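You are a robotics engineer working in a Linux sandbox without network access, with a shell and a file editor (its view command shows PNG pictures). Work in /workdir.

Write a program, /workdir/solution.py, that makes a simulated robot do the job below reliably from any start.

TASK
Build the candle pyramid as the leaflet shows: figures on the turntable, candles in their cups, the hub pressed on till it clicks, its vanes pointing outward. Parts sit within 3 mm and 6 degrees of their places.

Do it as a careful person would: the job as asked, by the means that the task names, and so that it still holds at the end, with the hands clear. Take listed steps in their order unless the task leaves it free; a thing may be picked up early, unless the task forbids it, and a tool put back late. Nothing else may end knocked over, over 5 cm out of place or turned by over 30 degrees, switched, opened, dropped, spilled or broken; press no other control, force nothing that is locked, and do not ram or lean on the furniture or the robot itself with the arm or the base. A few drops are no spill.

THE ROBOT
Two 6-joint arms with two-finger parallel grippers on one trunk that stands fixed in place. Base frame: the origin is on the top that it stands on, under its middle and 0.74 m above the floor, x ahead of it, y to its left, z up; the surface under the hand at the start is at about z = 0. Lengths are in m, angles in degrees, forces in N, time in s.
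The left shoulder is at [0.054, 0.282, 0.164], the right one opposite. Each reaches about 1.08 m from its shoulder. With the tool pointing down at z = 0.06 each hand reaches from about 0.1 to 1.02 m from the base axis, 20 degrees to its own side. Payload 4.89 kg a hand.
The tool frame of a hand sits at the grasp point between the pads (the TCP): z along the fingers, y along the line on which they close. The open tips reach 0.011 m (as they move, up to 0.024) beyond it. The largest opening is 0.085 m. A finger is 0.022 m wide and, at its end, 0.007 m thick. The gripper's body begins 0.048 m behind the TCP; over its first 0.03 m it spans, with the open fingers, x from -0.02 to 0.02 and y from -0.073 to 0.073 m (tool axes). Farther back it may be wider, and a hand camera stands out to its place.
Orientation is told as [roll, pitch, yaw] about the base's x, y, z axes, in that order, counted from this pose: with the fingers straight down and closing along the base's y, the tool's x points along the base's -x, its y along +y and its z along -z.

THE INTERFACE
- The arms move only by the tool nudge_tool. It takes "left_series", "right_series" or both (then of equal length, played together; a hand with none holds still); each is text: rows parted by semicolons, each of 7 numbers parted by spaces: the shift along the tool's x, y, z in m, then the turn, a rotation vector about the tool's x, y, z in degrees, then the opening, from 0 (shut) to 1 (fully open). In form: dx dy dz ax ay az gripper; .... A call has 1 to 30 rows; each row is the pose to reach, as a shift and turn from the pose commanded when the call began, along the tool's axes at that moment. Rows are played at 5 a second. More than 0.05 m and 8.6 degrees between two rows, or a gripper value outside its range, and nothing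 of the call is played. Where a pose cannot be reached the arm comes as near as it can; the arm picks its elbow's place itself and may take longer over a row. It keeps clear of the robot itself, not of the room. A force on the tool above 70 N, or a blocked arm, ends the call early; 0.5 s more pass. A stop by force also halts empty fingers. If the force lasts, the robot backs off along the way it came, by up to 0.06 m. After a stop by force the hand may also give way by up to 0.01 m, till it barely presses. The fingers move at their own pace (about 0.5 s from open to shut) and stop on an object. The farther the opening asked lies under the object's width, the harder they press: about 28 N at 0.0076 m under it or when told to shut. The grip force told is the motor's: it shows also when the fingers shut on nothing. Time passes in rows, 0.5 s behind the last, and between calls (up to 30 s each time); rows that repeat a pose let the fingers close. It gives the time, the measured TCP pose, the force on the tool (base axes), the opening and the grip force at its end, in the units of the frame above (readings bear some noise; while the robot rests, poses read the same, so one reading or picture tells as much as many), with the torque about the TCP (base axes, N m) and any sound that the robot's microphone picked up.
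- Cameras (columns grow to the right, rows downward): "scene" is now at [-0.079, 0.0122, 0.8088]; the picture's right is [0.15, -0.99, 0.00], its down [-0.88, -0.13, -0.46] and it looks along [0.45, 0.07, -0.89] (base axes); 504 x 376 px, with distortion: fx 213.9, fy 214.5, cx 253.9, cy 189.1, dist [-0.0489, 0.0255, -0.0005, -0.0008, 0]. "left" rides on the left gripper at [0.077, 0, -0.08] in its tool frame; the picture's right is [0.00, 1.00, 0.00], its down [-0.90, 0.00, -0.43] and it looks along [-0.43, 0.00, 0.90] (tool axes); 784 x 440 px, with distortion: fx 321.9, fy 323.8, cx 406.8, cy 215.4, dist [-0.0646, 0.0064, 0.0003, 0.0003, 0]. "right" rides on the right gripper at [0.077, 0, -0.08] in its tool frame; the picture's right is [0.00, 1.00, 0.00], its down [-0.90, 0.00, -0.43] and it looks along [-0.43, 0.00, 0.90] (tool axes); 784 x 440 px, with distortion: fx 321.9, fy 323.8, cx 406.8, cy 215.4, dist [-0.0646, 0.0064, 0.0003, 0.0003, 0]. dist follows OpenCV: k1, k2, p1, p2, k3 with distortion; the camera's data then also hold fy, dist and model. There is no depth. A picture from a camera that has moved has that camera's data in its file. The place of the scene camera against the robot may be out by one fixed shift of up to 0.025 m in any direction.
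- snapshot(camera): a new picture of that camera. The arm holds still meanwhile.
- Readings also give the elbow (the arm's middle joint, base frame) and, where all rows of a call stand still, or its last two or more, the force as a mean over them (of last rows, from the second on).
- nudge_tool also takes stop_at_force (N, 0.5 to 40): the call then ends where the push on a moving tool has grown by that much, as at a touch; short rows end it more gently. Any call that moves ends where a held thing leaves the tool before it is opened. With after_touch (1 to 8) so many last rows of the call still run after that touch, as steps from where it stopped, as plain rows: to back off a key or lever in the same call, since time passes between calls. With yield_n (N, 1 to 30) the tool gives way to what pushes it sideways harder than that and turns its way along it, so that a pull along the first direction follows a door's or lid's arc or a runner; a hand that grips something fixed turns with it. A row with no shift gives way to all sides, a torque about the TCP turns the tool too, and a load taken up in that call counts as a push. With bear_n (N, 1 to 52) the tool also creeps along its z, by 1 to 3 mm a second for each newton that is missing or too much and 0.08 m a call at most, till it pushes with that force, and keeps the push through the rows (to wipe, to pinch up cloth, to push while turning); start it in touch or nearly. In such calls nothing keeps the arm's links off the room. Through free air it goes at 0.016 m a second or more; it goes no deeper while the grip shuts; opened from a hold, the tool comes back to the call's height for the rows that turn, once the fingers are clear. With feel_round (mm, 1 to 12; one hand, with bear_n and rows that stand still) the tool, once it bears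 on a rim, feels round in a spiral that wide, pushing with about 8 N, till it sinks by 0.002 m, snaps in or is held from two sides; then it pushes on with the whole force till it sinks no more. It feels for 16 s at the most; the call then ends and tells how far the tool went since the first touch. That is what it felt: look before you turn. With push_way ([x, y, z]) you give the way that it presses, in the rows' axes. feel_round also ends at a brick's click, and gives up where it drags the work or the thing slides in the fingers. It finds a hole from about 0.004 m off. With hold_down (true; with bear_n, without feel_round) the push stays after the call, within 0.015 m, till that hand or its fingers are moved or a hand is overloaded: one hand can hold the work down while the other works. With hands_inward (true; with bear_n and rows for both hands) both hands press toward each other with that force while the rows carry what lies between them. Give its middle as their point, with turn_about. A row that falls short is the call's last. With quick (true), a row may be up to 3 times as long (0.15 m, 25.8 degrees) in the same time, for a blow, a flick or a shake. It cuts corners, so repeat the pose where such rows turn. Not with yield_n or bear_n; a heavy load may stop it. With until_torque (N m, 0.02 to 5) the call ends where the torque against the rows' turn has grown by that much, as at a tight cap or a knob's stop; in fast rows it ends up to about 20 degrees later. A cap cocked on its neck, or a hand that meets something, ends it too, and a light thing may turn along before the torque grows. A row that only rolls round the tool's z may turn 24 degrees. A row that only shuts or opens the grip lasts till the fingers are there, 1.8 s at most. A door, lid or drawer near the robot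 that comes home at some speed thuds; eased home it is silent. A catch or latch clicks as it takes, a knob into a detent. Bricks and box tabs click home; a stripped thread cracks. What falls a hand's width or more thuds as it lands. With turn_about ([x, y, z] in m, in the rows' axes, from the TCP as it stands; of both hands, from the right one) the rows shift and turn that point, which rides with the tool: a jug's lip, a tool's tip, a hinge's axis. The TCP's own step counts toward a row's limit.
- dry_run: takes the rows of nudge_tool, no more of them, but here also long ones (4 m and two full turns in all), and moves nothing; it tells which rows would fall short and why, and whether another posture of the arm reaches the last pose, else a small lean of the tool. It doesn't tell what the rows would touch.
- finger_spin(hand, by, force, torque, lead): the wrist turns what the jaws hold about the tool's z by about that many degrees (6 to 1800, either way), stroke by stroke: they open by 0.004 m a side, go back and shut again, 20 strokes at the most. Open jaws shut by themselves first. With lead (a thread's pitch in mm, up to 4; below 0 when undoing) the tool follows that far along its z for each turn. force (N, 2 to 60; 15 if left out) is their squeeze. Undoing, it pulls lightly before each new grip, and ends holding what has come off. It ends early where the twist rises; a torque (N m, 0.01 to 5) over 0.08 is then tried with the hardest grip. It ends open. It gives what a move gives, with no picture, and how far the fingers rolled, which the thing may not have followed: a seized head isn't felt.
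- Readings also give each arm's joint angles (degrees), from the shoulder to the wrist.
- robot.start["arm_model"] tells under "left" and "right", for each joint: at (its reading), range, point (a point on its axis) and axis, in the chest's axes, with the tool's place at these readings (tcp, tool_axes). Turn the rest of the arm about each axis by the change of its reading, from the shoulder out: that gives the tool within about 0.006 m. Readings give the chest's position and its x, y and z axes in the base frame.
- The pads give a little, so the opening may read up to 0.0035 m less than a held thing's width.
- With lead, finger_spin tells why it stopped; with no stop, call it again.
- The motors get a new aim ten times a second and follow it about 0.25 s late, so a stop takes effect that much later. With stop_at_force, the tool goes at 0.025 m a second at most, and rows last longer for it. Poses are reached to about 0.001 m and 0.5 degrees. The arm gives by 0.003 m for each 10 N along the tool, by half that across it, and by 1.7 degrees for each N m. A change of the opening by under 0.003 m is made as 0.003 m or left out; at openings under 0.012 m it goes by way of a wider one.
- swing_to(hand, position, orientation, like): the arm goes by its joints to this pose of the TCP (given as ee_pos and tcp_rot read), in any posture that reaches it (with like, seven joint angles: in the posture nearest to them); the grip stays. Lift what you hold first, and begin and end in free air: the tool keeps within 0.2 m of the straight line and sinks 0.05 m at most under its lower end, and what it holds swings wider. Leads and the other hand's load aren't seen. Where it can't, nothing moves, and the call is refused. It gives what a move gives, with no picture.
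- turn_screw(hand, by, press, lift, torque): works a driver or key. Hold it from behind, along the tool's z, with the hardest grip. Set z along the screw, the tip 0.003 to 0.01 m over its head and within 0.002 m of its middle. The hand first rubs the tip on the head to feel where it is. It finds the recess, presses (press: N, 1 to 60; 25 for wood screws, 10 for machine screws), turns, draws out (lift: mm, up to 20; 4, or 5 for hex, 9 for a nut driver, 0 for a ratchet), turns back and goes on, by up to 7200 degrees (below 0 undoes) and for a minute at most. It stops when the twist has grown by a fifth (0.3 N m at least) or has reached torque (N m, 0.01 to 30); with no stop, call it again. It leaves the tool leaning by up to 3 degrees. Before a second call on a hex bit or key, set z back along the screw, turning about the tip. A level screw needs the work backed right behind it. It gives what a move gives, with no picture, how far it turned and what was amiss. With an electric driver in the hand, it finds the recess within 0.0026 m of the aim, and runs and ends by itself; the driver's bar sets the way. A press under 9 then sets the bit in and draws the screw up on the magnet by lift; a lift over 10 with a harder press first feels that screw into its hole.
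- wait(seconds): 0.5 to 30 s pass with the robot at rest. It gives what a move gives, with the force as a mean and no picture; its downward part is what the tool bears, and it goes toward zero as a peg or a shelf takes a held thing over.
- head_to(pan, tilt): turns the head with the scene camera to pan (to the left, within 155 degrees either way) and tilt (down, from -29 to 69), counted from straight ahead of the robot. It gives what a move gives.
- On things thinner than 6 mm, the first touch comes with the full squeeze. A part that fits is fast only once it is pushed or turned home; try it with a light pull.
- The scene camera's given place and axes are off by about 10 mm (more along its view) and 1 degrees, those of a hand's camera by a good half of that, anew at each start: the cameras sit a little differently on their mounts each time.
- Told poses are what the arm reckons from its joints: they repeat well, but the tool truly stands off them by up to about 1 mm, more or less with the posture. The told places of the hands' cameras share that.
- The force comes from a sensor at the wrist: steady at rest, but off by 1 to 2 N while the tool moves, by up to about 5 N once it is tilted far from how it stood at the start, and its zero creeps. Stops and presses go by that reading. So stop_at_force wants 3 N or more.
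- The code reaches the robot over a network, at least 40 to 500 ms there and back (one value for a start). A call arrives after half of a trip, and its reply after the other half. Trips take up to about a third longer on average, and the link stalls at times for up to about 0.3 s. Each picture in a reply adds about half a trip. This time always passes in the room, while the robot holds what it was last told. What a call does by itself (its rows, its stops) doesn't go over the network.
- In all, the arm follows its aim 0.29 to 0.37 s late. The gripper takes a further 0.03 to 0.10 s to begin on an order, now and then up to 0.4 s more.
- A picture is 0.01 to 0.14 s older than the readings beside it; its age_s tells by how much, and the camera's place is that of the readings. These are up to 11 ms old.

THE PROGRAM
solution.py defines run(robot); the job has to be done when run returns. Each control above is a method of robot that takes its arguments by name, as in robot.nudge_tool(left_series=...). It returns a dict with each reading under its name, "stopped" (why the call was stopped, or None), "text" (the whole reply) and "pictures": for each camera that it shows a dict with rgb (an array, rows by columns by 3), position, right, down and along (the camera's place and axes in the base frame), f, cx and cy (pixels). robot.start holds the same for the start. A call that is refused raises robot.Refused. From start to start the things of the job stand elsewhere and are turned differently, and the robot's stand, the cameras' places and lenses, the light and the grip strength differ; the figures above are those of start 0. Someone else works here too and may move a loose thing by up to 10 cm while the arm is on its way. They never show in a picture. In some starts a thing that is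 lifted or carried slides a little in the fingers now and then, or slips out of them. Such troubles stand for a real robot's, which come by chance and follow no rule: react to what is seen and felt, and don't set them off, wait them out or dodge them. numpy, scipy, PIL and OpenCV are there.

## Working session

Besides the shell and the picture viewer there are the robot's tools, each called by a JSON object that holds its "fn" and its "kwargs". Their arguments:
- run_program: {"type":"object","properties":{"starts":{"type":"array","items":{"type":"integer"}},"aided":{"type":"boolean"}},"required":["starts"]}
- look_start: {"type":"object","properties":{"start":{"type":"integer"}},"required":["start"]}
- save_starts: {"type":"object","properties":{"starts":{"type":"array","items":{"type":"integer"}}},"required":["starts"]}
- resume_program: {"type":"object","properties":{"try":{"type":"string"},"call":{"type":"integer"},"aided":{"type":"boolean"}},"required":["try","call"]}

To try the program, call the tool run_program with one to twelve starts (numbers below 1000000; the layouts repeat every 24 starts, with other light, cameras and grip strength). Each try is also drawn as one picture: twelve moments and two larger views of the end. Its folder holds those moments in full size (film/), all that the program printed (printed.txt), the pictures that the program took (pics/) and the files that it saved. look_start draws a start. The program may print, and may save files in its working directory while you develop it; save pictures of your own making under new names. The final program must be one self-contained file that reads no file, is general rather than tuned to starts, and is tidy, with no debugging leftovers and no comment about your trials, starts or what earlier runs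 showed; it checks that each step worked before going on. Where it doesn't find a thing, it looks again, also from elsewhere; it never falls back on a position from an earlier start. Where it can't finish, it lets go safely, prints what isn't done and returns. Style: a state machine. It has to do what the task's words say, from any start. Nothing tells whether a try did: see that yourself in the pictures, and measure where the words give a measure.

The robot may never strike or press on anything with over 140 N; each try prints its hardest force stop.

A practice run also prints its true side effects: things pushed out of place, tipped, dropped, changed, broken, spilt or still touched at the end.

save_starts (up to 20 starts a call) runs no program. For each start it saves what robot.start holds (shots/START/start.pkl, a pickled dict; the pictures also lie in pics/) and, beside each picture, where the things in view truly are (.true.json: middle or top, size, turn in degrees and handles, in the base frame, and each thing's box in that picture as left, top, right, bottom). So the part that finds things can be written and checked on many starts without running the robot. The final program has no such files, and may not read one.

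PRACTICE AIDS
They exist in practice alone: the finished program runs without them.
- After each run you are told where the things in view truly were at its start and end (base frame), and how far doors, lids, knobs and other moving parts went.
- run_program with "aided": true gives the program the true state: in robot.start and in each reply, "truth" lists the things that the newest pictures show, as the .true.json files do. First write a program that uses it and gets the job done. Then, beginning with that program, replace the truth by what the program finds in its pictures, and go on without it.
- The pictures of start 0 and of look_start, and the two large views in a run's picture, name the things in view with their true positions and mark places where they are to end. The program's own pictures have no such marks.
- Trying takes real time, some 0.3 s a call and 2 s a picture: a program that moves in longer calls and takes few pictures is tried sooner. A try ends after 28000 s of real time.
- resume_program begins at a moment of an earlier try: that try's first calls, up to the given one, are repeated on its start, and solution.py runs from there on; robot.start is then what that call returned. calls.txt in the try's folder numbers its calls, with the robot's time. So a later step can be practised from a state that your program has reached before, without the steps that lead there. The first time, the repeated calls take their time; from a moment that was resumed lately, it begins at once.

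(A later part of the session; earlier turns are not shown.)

```bash
cd /workdir && cat src/d_kinematics.py src/e_arm.py src/f_room.py
```

```text
# ---------------------------------------------------------------- kinematics

class Linkage:
    """One arm in its elbow-up posture. The left one is worked out as the right one's mirror image."""

    def __init__(self, model, chest):
        used = [i for i, axis in enumerate(model["axis"]) if any(axis)]
        pivots = np.array(model["point"])[used] + chest
        axes = unit(np.array(model["axis"])[used])
        across = axes[1]
        links = np.diff(pivots, axis=0)
        flat = length(links - np.outer(links @ across, across))
        self.mirror = np.array([1.0, -np.sign(pivots[0, 1]), 1.0])
        self.foot = pivots[0] * self.mirror
        self.upper, self.fore = flat[1], flat[2]
        self.wrist = abs(links[4] @ axes[4])
        self.offsets = np.abs((pivots - pivots[0]) @ across)
        self.hand = abs((np.array(model["tcp"]) + chest - pivots[4]) @ axes[5])
        self.limits = np.radians(np.array(model["range"])[used] + [5.0, -5.0])
        self.limits[2, 0] = np.radians(14.0)
        self.limits[4] = np.radians([20.0, 160.0])

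    @staticmethod
    def _axes(pan):
        zero = np.zeros_like(pan)
        return np.stack([np.cos(pan), np.sin(pan), zero], -1), np.stack([-np.sin(pan), np.cos(pan), zero], -1)

    def joints(self, poses):
        """Joint angles for a stack of tool poses, and which of the poses are in reach."""
        x, z, place = (poses[:, :3, k] * self.mirror for k in (0, 2, 3))
        centre = place - self.hand * z - self.foot
        sine = self.offsets[5] / np.maximum(length(centre[:, :2]), 1e-6)
        pan = np.arctan2(centre[:, 1], centre[:, 0]) - np.arcsin(np.minimum(sine, 1.0))
        ahead, across = self._axes(pan)
        lean = np.sum(z * across, 1)
        normal = unit(across * lean[:, None] - z)
        out = np.cross(across, normal)
        dip = np.arctan2(np.sum(normal * ahead, 1), normal[:, 2])
        knuckle = centre - self.wrist * out
        far, high = np.sum(knuckle * ahead, 1), knuckle[:, 2]
        cosine = (far ** 2 + high ** 2 - self.upper ** 2 - self.fore ** 2) / (2 * self.upper * self.fore)
        elbow = np.arccos(np.clip(cosine, -1.0, 1.0))
        lift = np.arctan2(far, high) - np.arctan2(self.fore * np.sin(elbow), self.upper + self.fore * np.cos(elbow))
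        roll = np.arctan2(np.sum(x * np.cross(out, z), 1), -np.sum(x * out, 1))
        angles = np.stack([pan, lift, elbow, lift + elbow - dip, np.arccos(np.clip(lean, -1.0, 1.0)), roll], 1)
        within = (angles > self.limits[:, 0]) & (angles < self.limits[:, 1])
        return angles, within.all(1) & (sine < 0.8)

    def _chain(self, angles):
        pan, lift, elbow, nod = angles.T[:4, :, None]
        ahead, across = self._axes(pan[:, 0])
        bend = self.foot + self.upper * (ahead * np.sin(lift) + UP * np.cos(lift))
        knuckle = bend + self.fore * (ahead * np.sin(lift + elbow) + UP * np.cos(lift + elbow))
        dip = lift + elbow - nod
        return across, ahead * np.cos(dip) - UP * np.sin(dip), bend, knuckle

    def poses(self, angles):
        across, out, _, knuckle = self._chain(angles)
        swing, roll = angles.T[4:, :, None]
        z = across * np.cos(swing) - np.cross(out, across) * np.sin(swing)
        x = np.cross(out, z) * np.sin(roll) - out * np.cos(roll)
        place = knuckle + self.offsets[5] * across + self.wrist * out + self.hand * z
        x, z, place = x * self.mirror, z * self.mirror, place * self.mirror
        poses = np.tile(np.eye(4), (len(angles), 1, 1))
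        poses[:, :3] = np.stack([x, np.cross(z, x), z, place], -1)
        return poses

    def capsules(self, angles):
        """(ends, other ends, radius) of the foot, shoulder, upper arm, elbow, forearm and two wrist links."""
        across, out, bend, knuckle = self._chain(angles)
        foot = np.broadcast_to(self.foot, bend.shape)
        upper, wrist = self.offsets[1] * across, knuckle + self.offsets[5] * across
        links = [(foot - 0.15 * UP, foot + 0.02 * UP, 0.062),
                 (foot + 0.038 * across, foot + 0.158 * across, 0.06),
                 (foot + upper, bend + upper, 0.05),
                 (bend, bend + 0.147 * across, 0.06),
                 (bend, knuckle, 0.042),
                 (knuckle - 0.013 * across, wrist, 0.04),
                 (wrist - 0.01 * out, wrist + 0.11 * out, 0.04)]
        return [(a * self.mirror, b * self.mirror, radius) for a, b, radius in links]


def capsule_distance(points, a, b, radius):
    """Distances of points (k, n, 3) from one capsule, or from k capsules."""
    offset, axis = points - a[..., None, :], (b - a)[..., None, :]
    share = np.clip(np.sum(offset * axis, -1) / np.sum(axis * axis, -1), 0.0, 1.0)
    return length(offset - share[..., None] * axis) - radius


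# ---------------------------------------------------------------- arms

FULLY_OPEN = 0.085
PICK_SPARES, RELEASE_SPARE = (0.022, 0.01), 0.008
STANDOFF, LIFT, HOVER = 0.07, 0.03, 0.025
MOST_ROWS = 30


class Setback(Exception):
    """A step did not go as planned."""


def rows_needed(poses, pace):
    """The running count of rows along a stack of poses, at so many metres a row."""
    shifts = length(np.diff(poses[:, :3, 3], axis=0))
    turns = Rotation.from_matrix(poses[1:, :3, :3] @ poses[:-1, :3, :3].swapaxes(1, 2)).magnitude()
    return np.r_[0.0, np.cumsum(np.maximum(shifts / pace, np.degrees(turns) / min(7.5, pace / MM)))]


def straight(start, end, pace):
    count = int(rows_needed(np.array([start, end]), pace)[-1]) + 1
    return line(start, end, np.arange(1, count + 1) / count)


class Arm:
    """One arm with its gripper and its camera. aim is the commanded pose of the tool, pose the true one."""

    def __init__(self, robot, side):
        self.robot, self.side, self.reply = robot, side, robot.start
        self.linkage = Linkage(robot.start["arm_model"][side], np.array(robot.start["chest position"]))
        self.aim = self.pose = camera_pose(robot.start["pictures"][side]) @ inverse(CAMERA_IN_TOOL)
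        self.opening = FULLY_OPEN
        self.mount, self.table = np.eye(4), None
        self.heard = ""

    def reading(self, name):
        return self.reply[f"{self.side}_{name}"]

    @property
    def width(self):
        return float(np.clip(self.reading("grip_width"), 0.0, FULLY_OPEN))

    def hand(self, pose):
        return [Thing(kind, pose) for kind in hand_kinds(round(self.width / MM))]

    def picture(self):
        """A new picture. Its camera's place also tells the tool's pose more finely than a reading does."""
        picture = self.robot.snapshot(camera=self.side)["pictures"][self.side]
        self.found_at(camera_pose(picture) @ inverse(CAMERA_IN_TOOL))
        return picture

    def found_at(self, pose):
        """Takes note of a measured pose. The tool lands within a millimetre of its aim, now here and now there."""
        self.aim, self.pose = shift(*np.clip((self.aim - pose)[:3, 3], -0.25 * MM, 0.25 * MM)) @ pose, pose

    def series(self, poses):
        steps = inverse(self.aim) @ np.array(poses)
        turns = Rotation.from_matrix(steps[:, :3, :3]).as_rotvec(degrees=True)
        for before, row in itertools.pairwise(turns):
            if length(row - before) > 180:
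                row -= 360 * unit(row)
        rows = np.c_[steps[:, :3, 3], turns, np.full(len(steps), self.opening / FULLY_OPEN)]
        return {f"{self.side}_series": "; ".join(" ".join(f"{value:.6f}" for value in row) for row in rows)}

    def can_play(self, poses):
        some = poses[::-(len(poses) // MOST_ROWS + 1)][::-1]
        return "would fall short" not in self.robot.dry_run(**self.series(some))["text"]

    def play(self, poses, **options):
        """Moves through the poses and comes to rest. Tells whether the tool got to the last one."""
        poses = list(poses) + [poses[-1]] * 2
        for first in range(0, len(poses), MOST_ROWS):
            rows = poses[first:first + MOST_ROWS]
            self.reply = self.robot.nudge_tool(**self.series(rows), **options)
            self.heard += str(self.reply.get("heard", ""))
            self.aim = self.pose = rows[-1]
            place, (roll, pitch, yaw) = self.reading("ee_pos"), self.reading("tcp_rot")
            if self.reply["stopped"] or "out of reach" in self.reply["text"] or length(self.aim[:3, 3] - place) > 0.015:
                self.aim = min(rows, key=lambda row: length(row[:3, 3] - place))
                self.found_at(tool_pose(place, yaw, pitch) @ turn("x", -roll))
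                return False
        return True

    def slide(self, *goals, pace=0.005, force=8):
        """Goes gently along straight lines, and stops at a touch. Tells whether it got there."""
        legs = [straight(start, end, pace) for start, end in zip((self.aim,) + goals, goals)]
        return self.play(np.concatenate(legs), stop_at_force=force)

    def open_to(self, opening):
        self.opening = min(opening, FULLY_OPEN)
        self.play([self.aim] * 3)


# ---------------------------------------------------------------- keeping clear

BARE, TIGHT, ENOUGH, AMPLE = 0.002, 0.006, 0.02, 0.03
SELF_MARGIN = 0.02
DICE = np.random.default_rng(0)


def skin_beads(things):
    return [np.pad(apply(thing.pose, thing.kind.skin), ((0, 0), (0, 1))) for thing in things]


def capsule_beads(capsules):
    """Beads along single capsules, or along each of a stack of them."""
    return [np.pad(np.linspace(a, b, int(length(b - a).max() / 0.025) + 2).reshape(-1, 3),
                   ((0, 0), (0, 1)), constant_values=radius) for a, b, radius in capsules]


def arm_beads(arm, poses):
    hands = thinned(np.concatenate(skin_beads(thing for pose in poses for thing in arm.hand(pose))), 0.012)
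    return [hands] + capsule_beads(arm.linkage.capsules(arm.linkage.joints(np.array(poses))[0]))


class Room:
    """What one arm has to keep clear of: beads (x, y, z, radius), a floor, and the walls that meet in a corner."""

    def __init__(self, arm, beads, floor, corner):
        """Where the arm stands now always counts as clear, so that it can leave."""
        self.linkage, self.beads, self.floor = arm.linkage, beads, floor
        self.corner = np.maximum(corner, arm_beads(arm, [arm.aim])[0][:, :2].max(0) + ENOUGH)
        self.coarse = thinned(beads[np.argsort(-beads[:, 2])], 0.02)
        self.allowance = np.maximum(0.0, TIGHT + 2 * MM - self.link_gaps(arm.aim[None]))

    def wall_gaps(self, points):
        return (self.corner - points[..., :2]).min(-1)

    def link_gaps(self, poses):
        """How far each link is from things and walls, and the hand and the wrist from their own arm."""
        links = self.linkage.capsules(self.linkage.joints(poses)[0])
        hand = apply(poses, thinned(np.concatenate([kind.corners for kind in hand_kinds(85)]), 0.02))
        wrist = np.stack([end for link in links[5:] for end in link[:2]], 1)
        gaps = []
        for a, b, radius in links[1:]:
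            gaps.append((capsule_distance(self.coarse[:, :3], a, b, radius + 0.01) - self.coarse[:, 3]).min(1))
            gaps.append(np.minimum(self.wall_gaps(a), self.wall_gaps(b)) - radius)
        for a, b, radius in links[:4]:
            gaps.append(capsule_distance(hand, a, b, radius + SELF_MARGIN).min(1))
            gaps.append(capsule_distance(wrist, a, b, radius + SELF_MARGIN).min(1) - links[5][2])
        gaps.append(wrist[..., 2].min(1) - links[5][2] - self.floor)
        return np.array(gaps)

    def arm_gaps(self, poses):
        """The smallest gap of the links at each pose; below 0 where it is out of reach."""
        result, reachable = np.full(len(poses), -1.0), self.linkage.joints(poses)[1]
        result[reachable] = (self.link_gaps(poses[reachable]) + self.allowance).min(0)
        return result

    def gap(self, kind, pose):
        """How far a body is from everything else."""
        near = self.beads[length(self.beads[:, :3] - point(pose, kind.middle)) - self.beads[:, 3] < kind.radius + AMPLE]
        corners = apply(pose, kind.corners)
        gaps = [AMPLE, corners[:, 2].min() - self.floor, self.wall_gaps(corners).min()]
        if len(near):
            local = (near[:, :3] - pose[:3, 3]) @ pose[:3, :3]
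            gaps += [(solid.distance(local) - near[:, 3]).min() for solid in kind.solids]
        return min(gaps)

    def clearance(self, poses, bodies, least):
        """The smallest gap of the arm and its bodies (kind, pose in the tool, weight); gives up under least."""
        result = min(AMPLE, self.arm_gaps(np.array(poses)).min())
        for pose, (kind, local, weight) in itertools.product(poses, bodies):
            if result < least:
                break
            result = min(result, weight * self.gap(kind, pose @ local))
        return result

    def strain(self, poses, width):
        """How awkward it is to work at these poses, where the hand may come closer than the arm: 0 to infinite."""
        bodies = [(kind, np.eye(4), weight) for kind, weight in zip(hand_kinds(round(width / MM)), (6, 2, 2))]
        gap = self.clearance(poses, bodies, TIGHT)
        return AMPLE / gap - 1 if gap >= TIGHT else np.inf

    def is_clear(self, poses, bodies, least):
        return all(self.clearance(some, bodies, least) >= least for some in (poses[::-4], poses))

    def ways_out(self, pose, bodies):
        """Chains of poses that lead into free air: straight up or back, and then ever more at random."""
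        least = max(min(ENOUGH, self.clearance([pose], bodies, 0.0)) - 0.004, 0.0005)
        chains = [[pose]]
        for way in (UP, -pose[:3, 2]):
            for near, far in itertools.pairwise(shifted(pose, way, 0.0, 0.05, 0.11, 0.18, 0.26, 0.36)):
                if not self.is_clear(straight(near, far, 0.025), bodies, least):
                    break
                chains.append([pose, far])
        while True:
            yield chains
            chain = chains[DICE.integers(len(chains), size=2).max()]
            onward = shifted(chain[-1], unit(DICE.normal(0.5 * UP)), 0.08)
            if self.is_clear(straight(chain[-1], *onward, 0.01), bodies, min(least, 2 * TIGHT)):
                chains.append(chain + onward)

    def swing(self, start, end, pace):
        """The poses on the way on which all joints turn evenly."""
        first, last = self.linkage.joints(np.array([start, end]))[0]
        shares = np.linspace(0.0, 1.0, 60)
        counts = rows_needed(self.linkage.poses(first + np.outer(shares, last - first)), pace)
        shares = np.interp(np.linspace(0.0, counts[-1], int(counts[-1]) + 2)[1:], counts, shares)
        return self.linkage.poses(first + np.outer(shares, last - first))

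    def routes(self, start, end, bodies, pace):
        """Clear ways from one pose to another: a way out, a swing, and a way in. Narrow ones are gone slowly."""
        def rows(chain, step):
            step = step if self.is_clear(chain, bodies, ENOUGH) else 0.01
            return [row for near, far in itertools.pairwise(chain) for row in (*straight(near, far, step), far)]

        for count, outs, ins in zip(range(200), self.ways_out(start, bodies), self.ways_out(end, bodies)):
            pairs = list(itertools.product(outs, ins))
            pairs.sort(key=lambda pair: sum(length((chain[-1] - chain[0])[:3, 3]) for chain in pair))
            if count:
                pairs = [pairs[DICE.integers(len(pairs), size=3).max()]]
            for least, step in ((ENOUGH, pace / 2 if count else pace), (TIGHT, 0.01))[:1 + (count > 60)]:
                for out, into in pairs:
                    if self.is_clear(self.swing(out[-1], into[-1], min(0.02, step)), bodies, least):
                        yield [*rows(out, step), *self.swing(out[-1], into[-1], step), into[-1],
                               *rows(into[::-1], step)]
```

```bash
cd /workdir && cat src/g_cell.py src/h_steps.py
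```

```text
# ---------------------------------------------------------------- the work cell

SURE_TABLE = np.array([[-0.06, -0.55], [0.7, 0.53]])
TALLEST_THING = 0.26
PARTS = (TURNTABLE, HUB, CANDLE, POST, VANE, CROSSBAR, FIR, SNOWMAN)
HOLDERS = {LONG_RACK: (CANDLE, POST), VANE_RACK: (VANE,), BLOCK: (TURNTABLE,)}
CAMERA_PLAY = doubt(1, 1, 0.15, 0.15)
PEG_PLAY = doubt(0.3, 0.3, 1, 0.01)
PLAY = {BASE: doubt(1, 0.05, 0.01, 0.5), TURNTABLE: doubt(0.2, 0.3, 1, 5), CROSSBAR: doubt(1, 0.3, 0.3, 1),
        HUB: doubt(0.3, 0.5, 0.5, 5), VANE: doubt(0.3, 0.3, 1, 1)}
BASE_VIEWS = ((0.42, 100, 0), (0.38, 170, 5), (0.4, 80, -15), (0.38, -20, 20))


class Cell:
    """Both arms and what is known of the table; moves the arms about and takes pictures."""

    def __init__(self, robot):
        self.arms = [Arm(robot, "right"), Arm(robot, "left")]
        self.things = []
        self.area, self.floor = SURE_TABLE, TALLEST_THING

    def other(self, arm):
        return self.arms[arm is self.arms[0]]

    def all(self, kind):
        return [thing for thing in self.things if thing.kind is kind]

    @property
    def base(self):
        return self.things[0]

    def loose(self, kind):
        return [thing for thing in self.all(kind) if not thing.host]

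    def riders(self, host):
        return [thing for thing in self.things if thing.rides_on(host) and thing is not host]

    def load(self, arm):
        return [thing for thing in self.things if thing.host is arm]

    def bodies(self, arm):
        return [(thing.kind, thing.local, 1) for thing in arm.hand(np.eye(4)) + self.load(arm)]

    def forget(self, lost):
        self.things = [thing for thing in self.things if not thing.rides_on(lost)]

    def room(self, arm, without=None, other_poses=()):
        other = self.other(arm)
        things = [thing for thing in self.things if thing.host is not arm and thing is not without]
        things += [Thing(MAST, shift())] + [Thing(PROP, leaflet.pose) for leaflet in self.all(LEAFLET)]
        beads = [some + [0, 0, 0, SELF_MARGIN] for some in arm_beads(other, [other.pose, *other_poses])]
        return Room(arm, np.concatenate(skin_beads(things) + beads), self.floor, self.area[1])

    def travel(self, arm, goals, least=ENOUGH, onward=lambda goal: []):
        """Takes an arm to the first of the goals that it can get to and go on from. Tells whether there was one."""
        room, bodies = self.room(arm), self.bodies(arm)
        free = (goal for goal in goals if room.clearance([goal], bodies, least) >= least)
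        for goal in itertools.islice(free, 10):
            for route in itertools.islice(room.routes(arm.aim, goal, bodies, 0.025 if self.load(arm) else 0.04), 3):
                if arm.can_play(route + onward(goal)):
                    if not arm.play(route):
                        raise Setback(f"the {arm.side} arm was held up: {arm.reply['stopped']}")
                    return True
        return False

    def withdraw(self, arm):
        """Draws a hand gently out of a tight place: straight up with a load, else along its fingers."""
        if not self.load(arm) and not arm.opening:
            arm.open_to(arm.width + RELEASE_SPARE)
        if self.room(arm).clearance([arm.aim], self.bodies(arm), ENOUGH) < ENOUGH:
            arm.slide(*(raised if self.load(arm) else backed_off)(arm.aim, STANDOFF))

    def rise(self, arm):
        """Takes an arm straight up, as far as it goes toward its resting height."""
        self.travel(arm, [shift(z=height - arm.pose[2, 3]) @ arm.pose for height in (0.6, 0.52, 0.44)], TIGHT)

    def park(self, arm):
        goals = [tool_pose(np.array([x, y, z]) * arm.linkage.mirror)
                 for z in (0.58, 0.45) for x, y in ((0.45, -0.35), (0.48, -0.24), (0.55, -0.15))]
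        if min(length(goal[:3, 3] - arm.pose[:3, 3]) for goal in goals[:2]) > 0.02:
            self.travel(arm, goals)

    def look(self, arm):
        picture = arm.picture()
        if arm.table is None:
            arm.table = table_tint(picture["rgb"])
        return Shot(picture, arm.mount, arm.table, [thing for each in self.arms for thing in each.hand(each.pose)])

    def view(self, arm, target, distance, yaw, pitch):
        """A list of one picture of a place from about this distance and side, or of none."""
        changes = sorted(itertools.product((1.0, 1.2, 1.45), spread(160, 20), spread(45, 15)),
                         key=lambda change: np.abs(change) @ [5, 1 / 40, 1 / 15])
        yaw *= arm.linkage.mirror[1]
        goals = (viewing_pose(target, distance * farther, yaw + aside, pitch + lean) for farther, aside, lean in changes)
        return [self.look(arm)] if self.travel(arm, goals) else []

    def survey(self):
        """Looks the table over with each camera, calibrates them on the base and notes what stands where."""
        views, self.things = [], []
        for arm in self.arms:
            arm.mount = np.eye(4)
            arm.play(straight(arm.aim, shift(z=max(0.0, self.floor + 0.08 - arm.aim[2, 3])) @ arm.aim, 0.04))
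        for arm in self.arms:
            self.rise(self.other(arm))
            if self.all(TURNTABLE) or views:
                self.park(self.other(arm))
            shots = []
            for x, y, yaw, pitch in ((0.36, -0.1, 0, 22), (0.36, -0.36, 0, 22), (0.22, 0.15, 75, 0)):
                shots += self.view(arm, np.array([x, y, 0.0]) * arm.linkage.mirror, 0.5, yaw, pitch)
            for base in self.all(BASE) or guesses(BASE, shift(), shots, self.area, 1):
                for side in BASE_VIEWS:
                    shots += self.view(arm, base.middle, *side)
            views.append(shots)
            base = calibrate(views, self.area)
            if base is None:
                raise Setback("the base is not seen well enough")
            self.things = [base] + search(TURNTABLE, TURNTABLE.stands, sum(views, []), self.area, [base], 1)
        shots = sum(views, [])
        self.area = table_area(shots)
        for _ in range(2):
            self.take_stock((LEAFLET, *PARTS), shots, False)
            refine_mounts(views, self.things)
        for arm, some in zip(self.arms, views):
            arm.mount = inverse(some[0].told) @ some[0].pose
        self.seek((LEAFLET, *PARTS), self.base.middle, shots)
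        self.note_holders()
        self.take_stock([BLOCK], shots, False)
        self.floor = 0.0

    def note_holders(self):
        """A length of rack lies under each part that stands off the table, in line with the next such part."""
        for holder, kinds in HOLDERS.items():
            places = [thing.pose[:2, 3] for thing in self.things if thing.kind in kinds and thing.pose[2, 3] > 0.004]
            for place in places:
                x, y = sorted(places - place, key=length)[:2][-1]
                self.things.append(Thing(holder, shift(*place) @ turn("z", np.degrees(np.arctan2(y, x)))))

    def missing(self, kinds):
        return [kind for kind in kinds if len(self.all(kind)) < kind.count]

    def take_stock(self, kinds, shots, fallen):
        for kind in self.missing(kinds):
            rests = kind.stands + kind.lies * fallen
            self.things += search(kind, rests, shots, self.area, self.things, kind.count - len(self.all(kind)))

    def seek(self, kinds, near, shots=()):
        """Looks for missing things from ever more places, beginning near one. Tells whether all were found."""
        shots = list(shots)
        spots = [np.r_[self.area[0] + np.ptp(self.area, axis=0) * share, 0.0]
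                 for share in itertools.product((0.27, 0.73), (0.13, 0.38, 0.62, 0.87))]
        spots = [near] * 3 + sorted(spots, key=lambda spot: length(spot - near)) * 2
        for count, spot in enumerate(spots):
            if not self.missing(kinds):
                break
            arm = self.arms[int(spot[1] > 0)]
            self.make_ready_to_look(arm)
            shots += self.view(arm, spot, 0.36, *((0, 20), (110, 0), (-110, 5))[count % 3])
            if len(shots) > 1:
                self.take_stock(kinds, shots, not self.floor or count > 5)
        return not self.missing(kinds)

    def make_ready_to_look(self, arm):
        self.park(self.other(arm))
        if arm.opening < FULLY_OPEN:
            self.park(arm)
            arm.open_to(FULLY_OPEN)

    def track(self, shots, loose=()):
        """Fits all that is built, and parts that may be farther off, to new pictures. Gives what is not borne out."""
        built = [thing for thing in [self.base] + self.riders(self.base) if thing not in loose]
        fit = Fit([([shot], CAMERA_PLAY) for shot in shots] + [([thing], LOOSE) for thing in loose]
                  + [([thing], PLAY.get(thing.kind, PEG_PLAY)) for thing in built])
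        before = [thing.local for thing in built]
        fit.run([*built, *loose], shots, self.things, (6, 4, 2.5, 1.5, 1.5))
        gone = [thing for thing in built if is_gone(thing, shots, self.things)]
        if gone:
            for thing, local in zip(built, before):
                thing.local = local
        return gone

    def review(self):
        """Looks at what is built from several sides. Follows the base and the turntable, and forgets what is gone."""
        base, shots = self.base, []
        for arm in self.arms:
            if not self.load(arm):
                self.make_ready_to_look(arm)
                for yaw in (60, 135):
                    shots += self.view(arm, base.middle + 0.07 * UP, 0.36, yaw, -15)
        if is_gone(base, shots, self.things):
            for found in search(BASE, BASE.stands, shots, self.area, [], 1):
                base.pose = nearest_alike(BASE, found.pose, base.pose)
        for turntable in self.all(TURNTABLE):
            if any(is_gone(thing, shots, self.things) for thing in self.riders(turntable)):
                most_alike(turntable, level_steps([(0, 0)], range(0, 360, 2)), turntable.middle, shots,
                           self.riders(turntable))
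            elif turntable.host and not self.riders(turntable):
                find_spin(turntable, shots, self.things)
        gone = self.track(shots)
        if base in gone:
            raise Setback("the base is not seen")
        for thing in gone:
            self.forget(thing)

    def watch(self, worker, part, seat, poses):
        """Brings the other hand's camera to where it sees a part and its seat from the side."""
        watcher = self.other(worker)
        skins = [np.concatenate(skin_beads(things))[:, :3]
                 for things in ([part], [thing for thing in self.things if thing is not part])]
        marks = [thinned(skin[length(skin - place) < 0.045], 0.008)
                 for skin, place in zip(skins, (part.pose[:3, 3], seat[:3, 3]))]
        screens = [thing for thing in self.things if thing.kind in (POST, LEAFLET, VANE, CANDLE) and thing is not part]
        screens += worker.hand(worker.pose)
        target = seat[:3, 3] + 0.02 * UP

        def merit(option):
            distance, yaw, pitch = option
            eye = (viewing_pose(target, *option) @ CAMERA_IN_TOOL)[:3, 3]
            seen = np.prod([1.02 - hidden(eye, points, screens).mean() for points in marks])
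            across = abs(np.sin(np.radians(yaw - heading(worker.pose))))
            return np.sqrt(seen) * (0.3 + across) * np.sin(np.radians(25 - pitch)) / distance

        room = self.room(watcher, other_poses=poses)
        options = list(itertools.product((0.22, 0.26, 0.31, 0.37), range(0, 360, 15), (-40, -28, -15, 0)))
        free = room.arm_gaps(np.array([viewing_pose(target, *option) for option in options])) > ENOUGH
        ranked = (viewing_pose(target, *option) for option in sorted(itertools.compress(options, free), key=merit)[::-1])
        if watcher.opening < FULLY_OPEN:
            watcher.open_to(FULLY_OPEN)
        return self.travel(watcher, (goal for goal in ranked if room.strain([goal], FULLY_OPEN) < 0.5))


# ---------------------------------------------------------------- the steps of the leaflet

# Ways to grip each part, the better one first: the point between the pads, the width there and how
# far the finger tips pass it (millimetres), and the best lean of the tool against the part (degrees).
GRIPS = {
    TURNTABLE: [((0, 0, 172), 6, 10, -15), ((0, 0, 95), 14, 10, -45)],
    SNOWMAN: [((0, 0, 11), 25, 5, -30), ((0, 0, 31), 18, 8, -30)],
    FIR: [((0, 0, 14.5), 28.6, 6, -30), ((0, 0, 28), 22.6, 6, -30)],
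    POST: [((0, 0, 149), 16, 18, -15), ((0, 0, 85), 15.6, -2, -45)],
    CROSSBAR: [((0, 0, 9), 25.4, 6, 0), ((0, 0, 9), 25.4, 4, 0)],
    CANDLE: [((0, 0, 50), 13.6, 14, -30), ((0, 0, 45), 13.6, -2, -45)],
    HUB: [((0, 0, 16), 52, 8, -15)],
    VANE: [((18, 0, 18), 8, 4, 0), ((19.5, 0, 19), 8, 2, -15)],
}
SPINNING = (TURNTABLE, HUB)
LEANS = spread(60, 7.5)


class Grasp:
    """A way to take a part: the arm, the tool's pose in the part's frame, and how awkward it all is."""

    def __init__(self, arm, tool, width, cost):
        self.arm, self.tool, self.width, self.cost = arm, tool, width, cost
        self.way = self.opening = None

    def plan_way_in(self, room, part):
        """Chooses the side from which the hand comes, and how wide open it is. Tells whether there is any."""
        pose, least = part.pose @ self.tool, np.inf
        for (narrow, spare), (aslant, way) in itertools.product(enumerate(PICK_SPARES), enumerate((-pose[:3, 2], UP))):
            cost = 0.8 * narrow + 0.3 * aslant
            if cost < least:
                cost += room.strain(shifted(pose, way, 0.0, 0.03, STANDOFF) + raised(pose, LIFT), self.width + spare)
            if cost < least:
                least, self.way, self.opening = cost, way, self.width + spare
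        self.cost += least + abs(room.linkage.joints(pose[None])[0][0, 5]) / 20
        return least < np.inf


class Step:
    """A kind of part, the kind that takes it, its seat there (millimetres), how deep it goes in and the push needed."""

    def __init__(self, kind, host, place, depth, angle=0, push=0):
        self.kind, self.host, self.depth, self.push = kind, host, depth * MM, push
        self.local = turn("z", angle) @ shift(*np.array(place) * MM)
        self.part, self.tries = None, 0

    def seat(self, cell):
        return cell.all(self.host)[0].pose @ self.local

    def seat_for(self, cell, part):
        return nearest_alike(self.kind, self.seat(cell), part.pose)

    def is_seated(self, cell, part):
        miss = difference(self.seat_for(cell, part), part.pose)
        return length(miss[:3]) < 0.0025 and np.degrees(length(miss[3:5 if self.kind in SPINNING else 6])) < 5.5

    def working_poses(self, tool):
        return backed_off(tool, 0.0, 0.03, STANDOFF) + raised(tool, self.depth + HOVER)

    def placing_cost(self, room, tool, width):
        """Leaning toward the watching arm, or turning the own camera to its line, costs extra."""
        sideways = 0.4 * abs(tool[1, 0]) + max(0.0, -tool[1, 2] * room.linkage.mirror[1])
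        return room.strain(self.working_poses(tool), width + RELEASE_SPARE) + sideways

    def grasps(self, cell, part, whim):
        """Ways to take a part so that it can be put on its seat, the easiest first, give or take a whim."""
        turns = spins({VANE: 1, CROSSBAR: 2}.get(part.kind, 24))
        stride = len(turns) // (part.kind.turns or len(turns))
        rooms = {arm: cell.room(arm, without=part) for arm in cell.arms}
        options = [(1.5 * rank + abs(lean - grip[3]) / 25 + 0.6 * back + whim * DICE.random()
                    + (part.pose[1, 3] * arm.linkage.mirror[1] > 0), arm, grip, lean, back)
                   for arm in cell.arms for rank, grip in enumerate(GRIPS[part.kind]) for lean in LEANS
                   for back in range(1 + (part.kind is VANE))]
        found = []
        for cost, arm, (at, width, depth, _), lean, back in sorted(options, key=lambda option: option[0]):
            while found and found[0].cost < cost:
                yield found.pop(0)
            tool = tool_pose(np.array(at) * MM, 180 * back, lean) @ shift(z=(depth - finger_tip(width)) * MM)
            if min(solid.distance(apply(inverse(tool), part.kind.skin)).min() for solid in PALM.solids) < TIGHT:
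                continue
            placing = [self.placing_cost(rooms[arm], self.seat(cell) @ spin @ tool, width * MM) for spin in turns]
            for index, spin in enumerate(turns):
                grasp = Grasp(arm, spin @ tool, width * MM, cost + min(placing[index % stride::stride]))
                if grasp.cost < np.inf and grasp.plan_way_in(rooms[arm], part):
                    grasp.cost += whim * DICE.random()
                    bisect.insort(found, grasp, key=lambda each: each.cost)
        yield from found


def leaflet_steps():
    return ([Step(TURNTABLE, BASE, (0, 0, 16), 18)]
            + [Step(kind, TURNTABLE, (*peg, 27.5), 10.5) for kind, peg in zip((SNOWMAN, FIR), PEGS)]
            + [Step(POST, BASE, (*socket, 16), 16) for socket in SOCKETS]
            + [Step(CROSSBAR, BASE, (0, 0, 170), 46)]
            + [Step(CANDLE, BASE, (*cup, 16), 13) for cup in CUPS]
            + [Step(HUB, TURNTABLE, (0, 0, 188.5), 11.5, push=30)]
            + [Step(VANE, HUB, (17.5, 0, 12.6), 12, angle) for angle in (0, 180, 60, 240, 120, 300)])
```

```bash
cd /workdir && cat src/j_job.py; cat dev.sh build.sh; cat lg.sh; ls
```

```text
# ---------------------------------------------------------------- the job

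MOST_SETBACKS = 7
TOUCH, NUDGE = 4, 10
OVER_RIM, SEATED, POST_TENON = 0.003, 0.0015, 0.016
FEELERS = [(0, 0), (0, 0), (0.6, 0), (-0.6, 0), (0, 0.6), (0, -0.6)]


class State(enum.Enum):
    SURVEY = enum.auto()
    CHOOSE = enum.auto()
    SEEK = enum.auto()
    APPROACH = enum.auto()
    GRIP = enum.auto()
    CARRY = enum.auto()
    LINE_UP = enum.auto()
    INSERT = enum.auto()
    RELEASE = enum.auto()
    PRESS = enum.auto()
    CHECK = enum.auto()
    RECOVER = enum.auto()
    INSPECT = enum.auto()
    PUT_BACK = enum.auto()
    FINISH = enum.auto()
    DONE = enum.auto()


class Job:
    """The state machine. Each state has the method of its name, which returns the next state."""

    def __init__(self, robot):
        self.robot, self.cell, self.steps = robot, Cell(robot), leaflet_steps()
        self.state = State.SURVEY
        self.step = self.part = self.grasp = self.origin = self.entry = None
        self.last_seen = np.r_[SURE_TABLE.mean(0), 0.0]
        self.misses = 0
        self.setbacks = collections.Counter()

    def advance(self):
        try:
            self.state = getattr(self, self.state.name.lower())()
        except (Setback, self.robot.Refused) as setback:
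            print(f"{self.state.name}: {setback}")
            self.setbacks[self.step] += 1
            onward = State.RECOVER if self.setbacks[self.step] < MOST_SETBACKS else State.PUT_BACK
            self.state = {State.PUT_BACK: State.FINISH, State.FINISH: State.DONE}.get(self.state, onward)

    @property
    def arm(self):
        return self.grasp.arm

    @property
    def holding(self):
        return any(self.cell.load(arm) for arm in self.cell.arms)

    def survey(self):
        self.cell.survey()
        return State.CHOOSE

    def choose(self):
        self.step = next((step for step in self.steps if not step.part), None)
        if not self.step:
            return State.INSPECT
        return State.SEEK if self.cell.missing(PARTS) else State.APPROACH

    def seek(self):
        self.cell.seek(PARTS, self.last_seen * [1, 1, 0])
        return State.APPROACH if self.cell.loose(self.step.kind) else State.FINISH

    def approach(self):
        cell = self.cell
        for arm in cell.arms:
            cell.park(arm)
        for self.part in self.most_urgent_first():
            for self.grasp in itertools.islice(self.step.grasps(cell, self.part, self.setbacks[self.step] // 2), 10):
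                tool = self.part.pose @ self.grasp.tool
                self.arm.open_to(self.grasp.opening)
                if cell.travel(self.arm, shifted(tool, self.grasp.way, STANDOFF), BARE, lambda goal: [tool]):
                    return State.GRIP
        raise Setback(f"there is no way to take the {self.step.kind.name}")

    def grip(self):
        cell, arm, part = self.cell, self.arm, self.part
        self.last_seen = part.middle
        for ahead in ((STANDOFF, 0.0), (0.0,)):
            seen = settle(part, [cell.look(arm)], cell.things, doubt(4, 0.3, 1, 5), (8, 5, 3, 1.5))
            if seen < 0.8 * part.kind.convincing:
                cell.forget(part)
                raise Setback(f"the {part.kind.name} is not where it was")
            if not arm.slide(*shifted(part.pose @ self.grasp.tool, self.grasp.way, *ahead)):
                cell.forget(part)
                raise Setback("the fingers met something")
        arm.open_to(0.0)
        if abs(arm.width - self.grasp.width) > 0.004:
            cell.forget(part)
            raise Setback(f"the fingers shut to {arm.width / MM:.1f} mm")
        self.origin, arm.heard = part.pose, ""
        part.attach(arm)
        if not arm.slide(*raised(arm.aim, LIFT)):
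            raise Setback(f"the {part.kind.name} does not come away")
        return State.CARRY

    def carry(self):
        cell, arm, step = self.cell, self.arm, self.step
        cell.park(cell.other(arm))
        room, height = cell.room(arm), step.depth + HOVER
        tools = [self.tool_for(step.seat(cell) @ spin) for spin in spins(step.kind.turns or 24)]
        costs = [step.placing_cost(room, tool, self.grasp.width) for tool in tools]
        goals = [raised(tools[index], height)[0] for index in np.argsort(costs) if costs[index] < np.inf]
        if not cell.travel(arm, goals, BARE, lambda goal: raised(goal, -height)):
            raise Setback("there is no way to the seat")
        if not cell.watch(arm, self.part, step.seat(cell), step.working_poses(*raised(arm.pose, -height))):
            raise Setback("there is no place to watch from")
        self.misses = 0
        return State.LINE_UP

    def line_up(self):
        self.entry = self.bring_to(self.step.depth)
        if self.part.kind is CROSSBAR:
            threaded = shift(z=-0.012) @ self.entry
            over_posts = self.tool_for(shift(z=OVER_RIM) @ self.mouth(POST_TENON))
            if not self.arm.slide(threaded, over_posts, pace=MM, force=TOUCH):
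                return self.missed()
            self.entry = self.bring_to(POST_TENON)
        return State.INSERT

    def insert(self):
        arm, slack = self.arm, SEATED * (2 if self.step.push else 1)
        home = self.tool_for(self.mouth(0.0))
        arm.slide(*raised(self.entry, 0.0, -2 * OVER_RIM), *raised(home, -0.003), pace=MM, force=TOUCH)
        if (self.entry - arm.pose)[2, 3] < 2 * OVER_RIM:
            return self.missed()
        if self.height() > slack:
            arm.slide(*raised(arm.aim, -self.height() - 0.005), pace=MM, force=NUDGE)
        self.measure()
        return State.RELEASE if self.height() < slack else self.missed()

    def release(self):
        arm = self.arm
        self.part.attach(None)
        arm.open_to(arm.width + RELEASE_SPARE)
        arm.slide(*backed_off(arm.aim, STANDOFF))
        return State.PRESS if self.step.push else State.CHECK

    def press(self):
        """Presses on the middle of the part with the tips of the shut fingers, until it clicks."""
        arm = self.arm
        self.measure()
        top = point(self.part.pose, self.part.kind.corners.max(0) * UP)
        tools = [tool_pose(top + (finger_tip(0) + 10) * MM * UP, heading(arm.pose) + yaw) for yaw in (180, 135, 225, 0)]
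        arm.open_to(0.0)
        if not self.step.is_seated(self.cell, self.part) or not self.cell.travel(arm, tools, BARE):
            raise Setback(f"the {self.part.kind.name} cannot be pressed as it sits")
        above = arm.aim
        for force in (self.step.push, 1.5 * self.step.push):
            arm.slide(*raised(above, -0.012 - force * 0.4 * MM), pace=MM, force=force)
            arm.slide(above, force=40)
            if "snap" in arm.heard or "click" in arm.heard:
                arm.slide(*raised(above, 0.04))
                return State.CHECK
        raise Setback(f"the {self.part.kind.name} does not click")

    def check(self):
        self.measure()
        if not self.step.is_seated(self.cell, self.part):
            raise Setback(f"the {self.part.kind.name} does not sit right")
        self.part.attach(self.cell.all(self.step.host)[0])
        self.step.part = self.part
        return State.CHOOSE

    def recover(self):
        cell = self.cell
        if self.holding:
            self.arm.open_to(0.0)
            if self.arm.width < 0.003:
                print(f"The {self.part.kind.name} has slipped out.")
                self.last_seen = self.part.middle
                cell.forget(self.part)
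        for arm in cell.arms:
            cell.withdraw(arm)
        return State.SURVEY if cell.floor else State.INSPECT

    def inspect(self):
        """Looks over all that is built, and opens the steps again whose parts are not in their places."""
        cell = self.cell
        cell.review()
        for step in self.steps:
            if step.part and not (step.part in cell.things and step.is_seated(cell, step.part)):
                print(f"The {step.kind.name} is no longer in its place.")
                step.part.attach(None)
                step.part = None
        due = next((step for step in self.steps if not step.part), None)
        if self.holding:
            return State.CARRY if due is self.step else State.PUT_BACK
        return State.CHOOSE if due else State.FINISH

    def put_back(self):
        """Sets a held part down where it was taken from."""
        if self.holding:
            arm, tool = self.arm, self.tool_for(self.origin)
            self.cell.withdraw(arm)
            self.cell.park(self.cell.other(arm))
            self.cell.travel(arm, raised(tool, 0.04, 0.08, 0.15), BARE)
            arm.slide(*raised(arm.aim, (tool - arm.aim)[2, 3] - 0.003), force=TOUCH)
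            self.part.attach(None)
            self.cell.withdraw(arm)
        return State.CHOOSE if self.setbacks[self.step] < MOST_SETBACKS else State.FINISH

    def finish(self):
        left = [step.kind.name for step in self.steps if not step.part]
        print(f"Not in place: {', '.join(left)}." if left else "The pyramid is built.")
        for arm in self.cell.arms:
            self.cell.withdraw(arm)
            self.cell.park(arm)
        return State.DONE

    # What the states share.

    def most_urgent_first(self):
        """The parts that suit the step, led by the one that would be hardest to take as the last of them."""
        parts = self.cell.loose(self.step.kind)
        *sooner, last = [step for step in self.steps if step.kind is self.step.kind and not step.part]
        later = copy.copy(self.cell)
        later.things = [thing for thing in later.things if thing not in parts]
        later.things += [Thing(step.kind, step.seat(later)) for step in sooner]
        if sooner:
            parts.sort(key=lambda part: -next((grasp.cost for grasp in last.grasps(later, part, 0)), np.inf))
        return parts

    def measure(self):
        """Fits the part and all that is built to a picture from each hand."""
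        cell, part = self.cell, self.part
        shots = [cell.look(arm) for arm in cell.arms]
        for gone in cell.track(shots, [part]):
            raise Setback(f"the {gone.kind.name} is not where it was")
        if agreement(part, shots, cell.things) < part.kind.convincing:
            find_slid(part, self.arm.pose, shots, cell.things)
            if agreement(part, shots, cell.things) < 0.7 * part.kind.convincing:
                raise Setback(f"the {part.kind.name} is not where it should be")

    def tool_for(self, pose):
        return pose @ inverse(self.part.local)

    def height(self):
        return (self.part.pose - self.step.seat(self.cell))[2, 3]

    def mouth(self, depth):
        """The part's pose where it is about to go onto or into what takes it, so far from its seat."""
        pose = self.step.seat_for(self.cell, self.part) @ shift(z=depth)
        if self.part.kind is CROSSBAR:
            guides = self.cell.all(TURNTABLE if depth == self.step.depth else POST)
            tips = np.array([point(thing.pose, thing.kind.corners.max(0) * UP) for thing in guides])
            along, across, _ = (tips[-1] - tips[0]) @ pose[:3, :3]
            pose = pose @ turn("z", np.degrees(across / along) if along else 0.0)
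            pose[:2, 3] = tips.mean(0)[:2]
        return pose

    def bring_to(self, depth):
        """Lines the part up just over a rim. The last bit is made by a tilt, which the arm does more finely."""
        arm, tilts = self.arm, self.part.kind is not CROSSBAR
        for near in np.linspace(0.8 if tilts else 0.45, 1.3, 7) * MM:
            self.measure()
            goal = shift(z=OVER_RIM) @ self.mouth(depth)
            miss = difference(self.part.pose, goal)
            if length(miss[:2]) < near and abs(miss[2]) < 1.5 * MM and np.degrees(length(miss[3:])) < 2:
                lever = self.part.pose[:3, 3] - arm.pose[:3, 3]
                aside = np.r_[miss[:2] + np.array(FEELERS[self.misses]) * MM, 0.0] * tilts
                return motion(np.r_[0, 0, 0, np.cross(lever, aside) / (lever @ lever)], arm.aim[:3, 3]) @ arm.aim
            if not arm.slide(*raised(self.tool_for(goal), max(0.0, -miss[2]), 0.0), force=TOUCH):
                break
        raise Setback(f"the {self.part.kind.name} does not line up")

    def missed(self):
        self.arm.slide(self.entry)
        self.misses += 1
        if self.misses == len(FEELERS):
            raise Setback(f"the {self.part.kind.name} does not go in")
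        return State.LINE_UP


def run(robot):
    job = Job(robot)
    while job.state is not State.DONE:
        job.advance()
#!/bin/bash
# dev.sh [resume-pickle] [stop-expression]
cd /workdir; ./build.sh; ./build.sh solution.py
R=None; [ -n "$1" ] && R="'/workdir/$1'"
cat >> solution.py <<F


def run(robot):
    import sys; sys.path.insert(0,'/workdir')
    import harness; harness.drive(robot,globals(),$R,lambda job:${2:-False})
F
#!/bin/bash
cd /workdir
cat src/[a-z]_*.py > ${1:-lib.py}
#!/bin/bash
# lg.sh run from to  : compact log between call numbers
awk -v a=$2 -v b=$3 'match($0,/#[0-9]+/){n=substr($0,RSTART+1,RLENGTH-1)+0} n>=a&&n<=b' runs/$1*/log.txt | grep -v "${4:-look [lr]\|agree base}" | sed "s/{'stop_at_force': \([0-9]*\)}/f\1/; s/stopped in row \([0-9]*\) ([a-z]* hand): the force on the tool changed[^{]*/FSTOP \1 /; s/([0-9.]*s)//; s/^ *//" | cut -c1-200
__pycache__
build.sh
cal0.npy
cal0.py
conv.py
dev.sh
devlib.py
dv.py
exp1.txt
gs.py
harness.py
inv.py
kin.py
lg.sh
lib.py
mont.py
pics
plan_test.py
pm.py
pt.sh
runs
shapefit.py
shots
solution.py
src
start0
sub.py
t.py
t2.py
t3.py
t4.py
t5.py
t6.py
t7.py
t8.py
t9.py
tips.py
top.py
v
vis0.py
why.py
```

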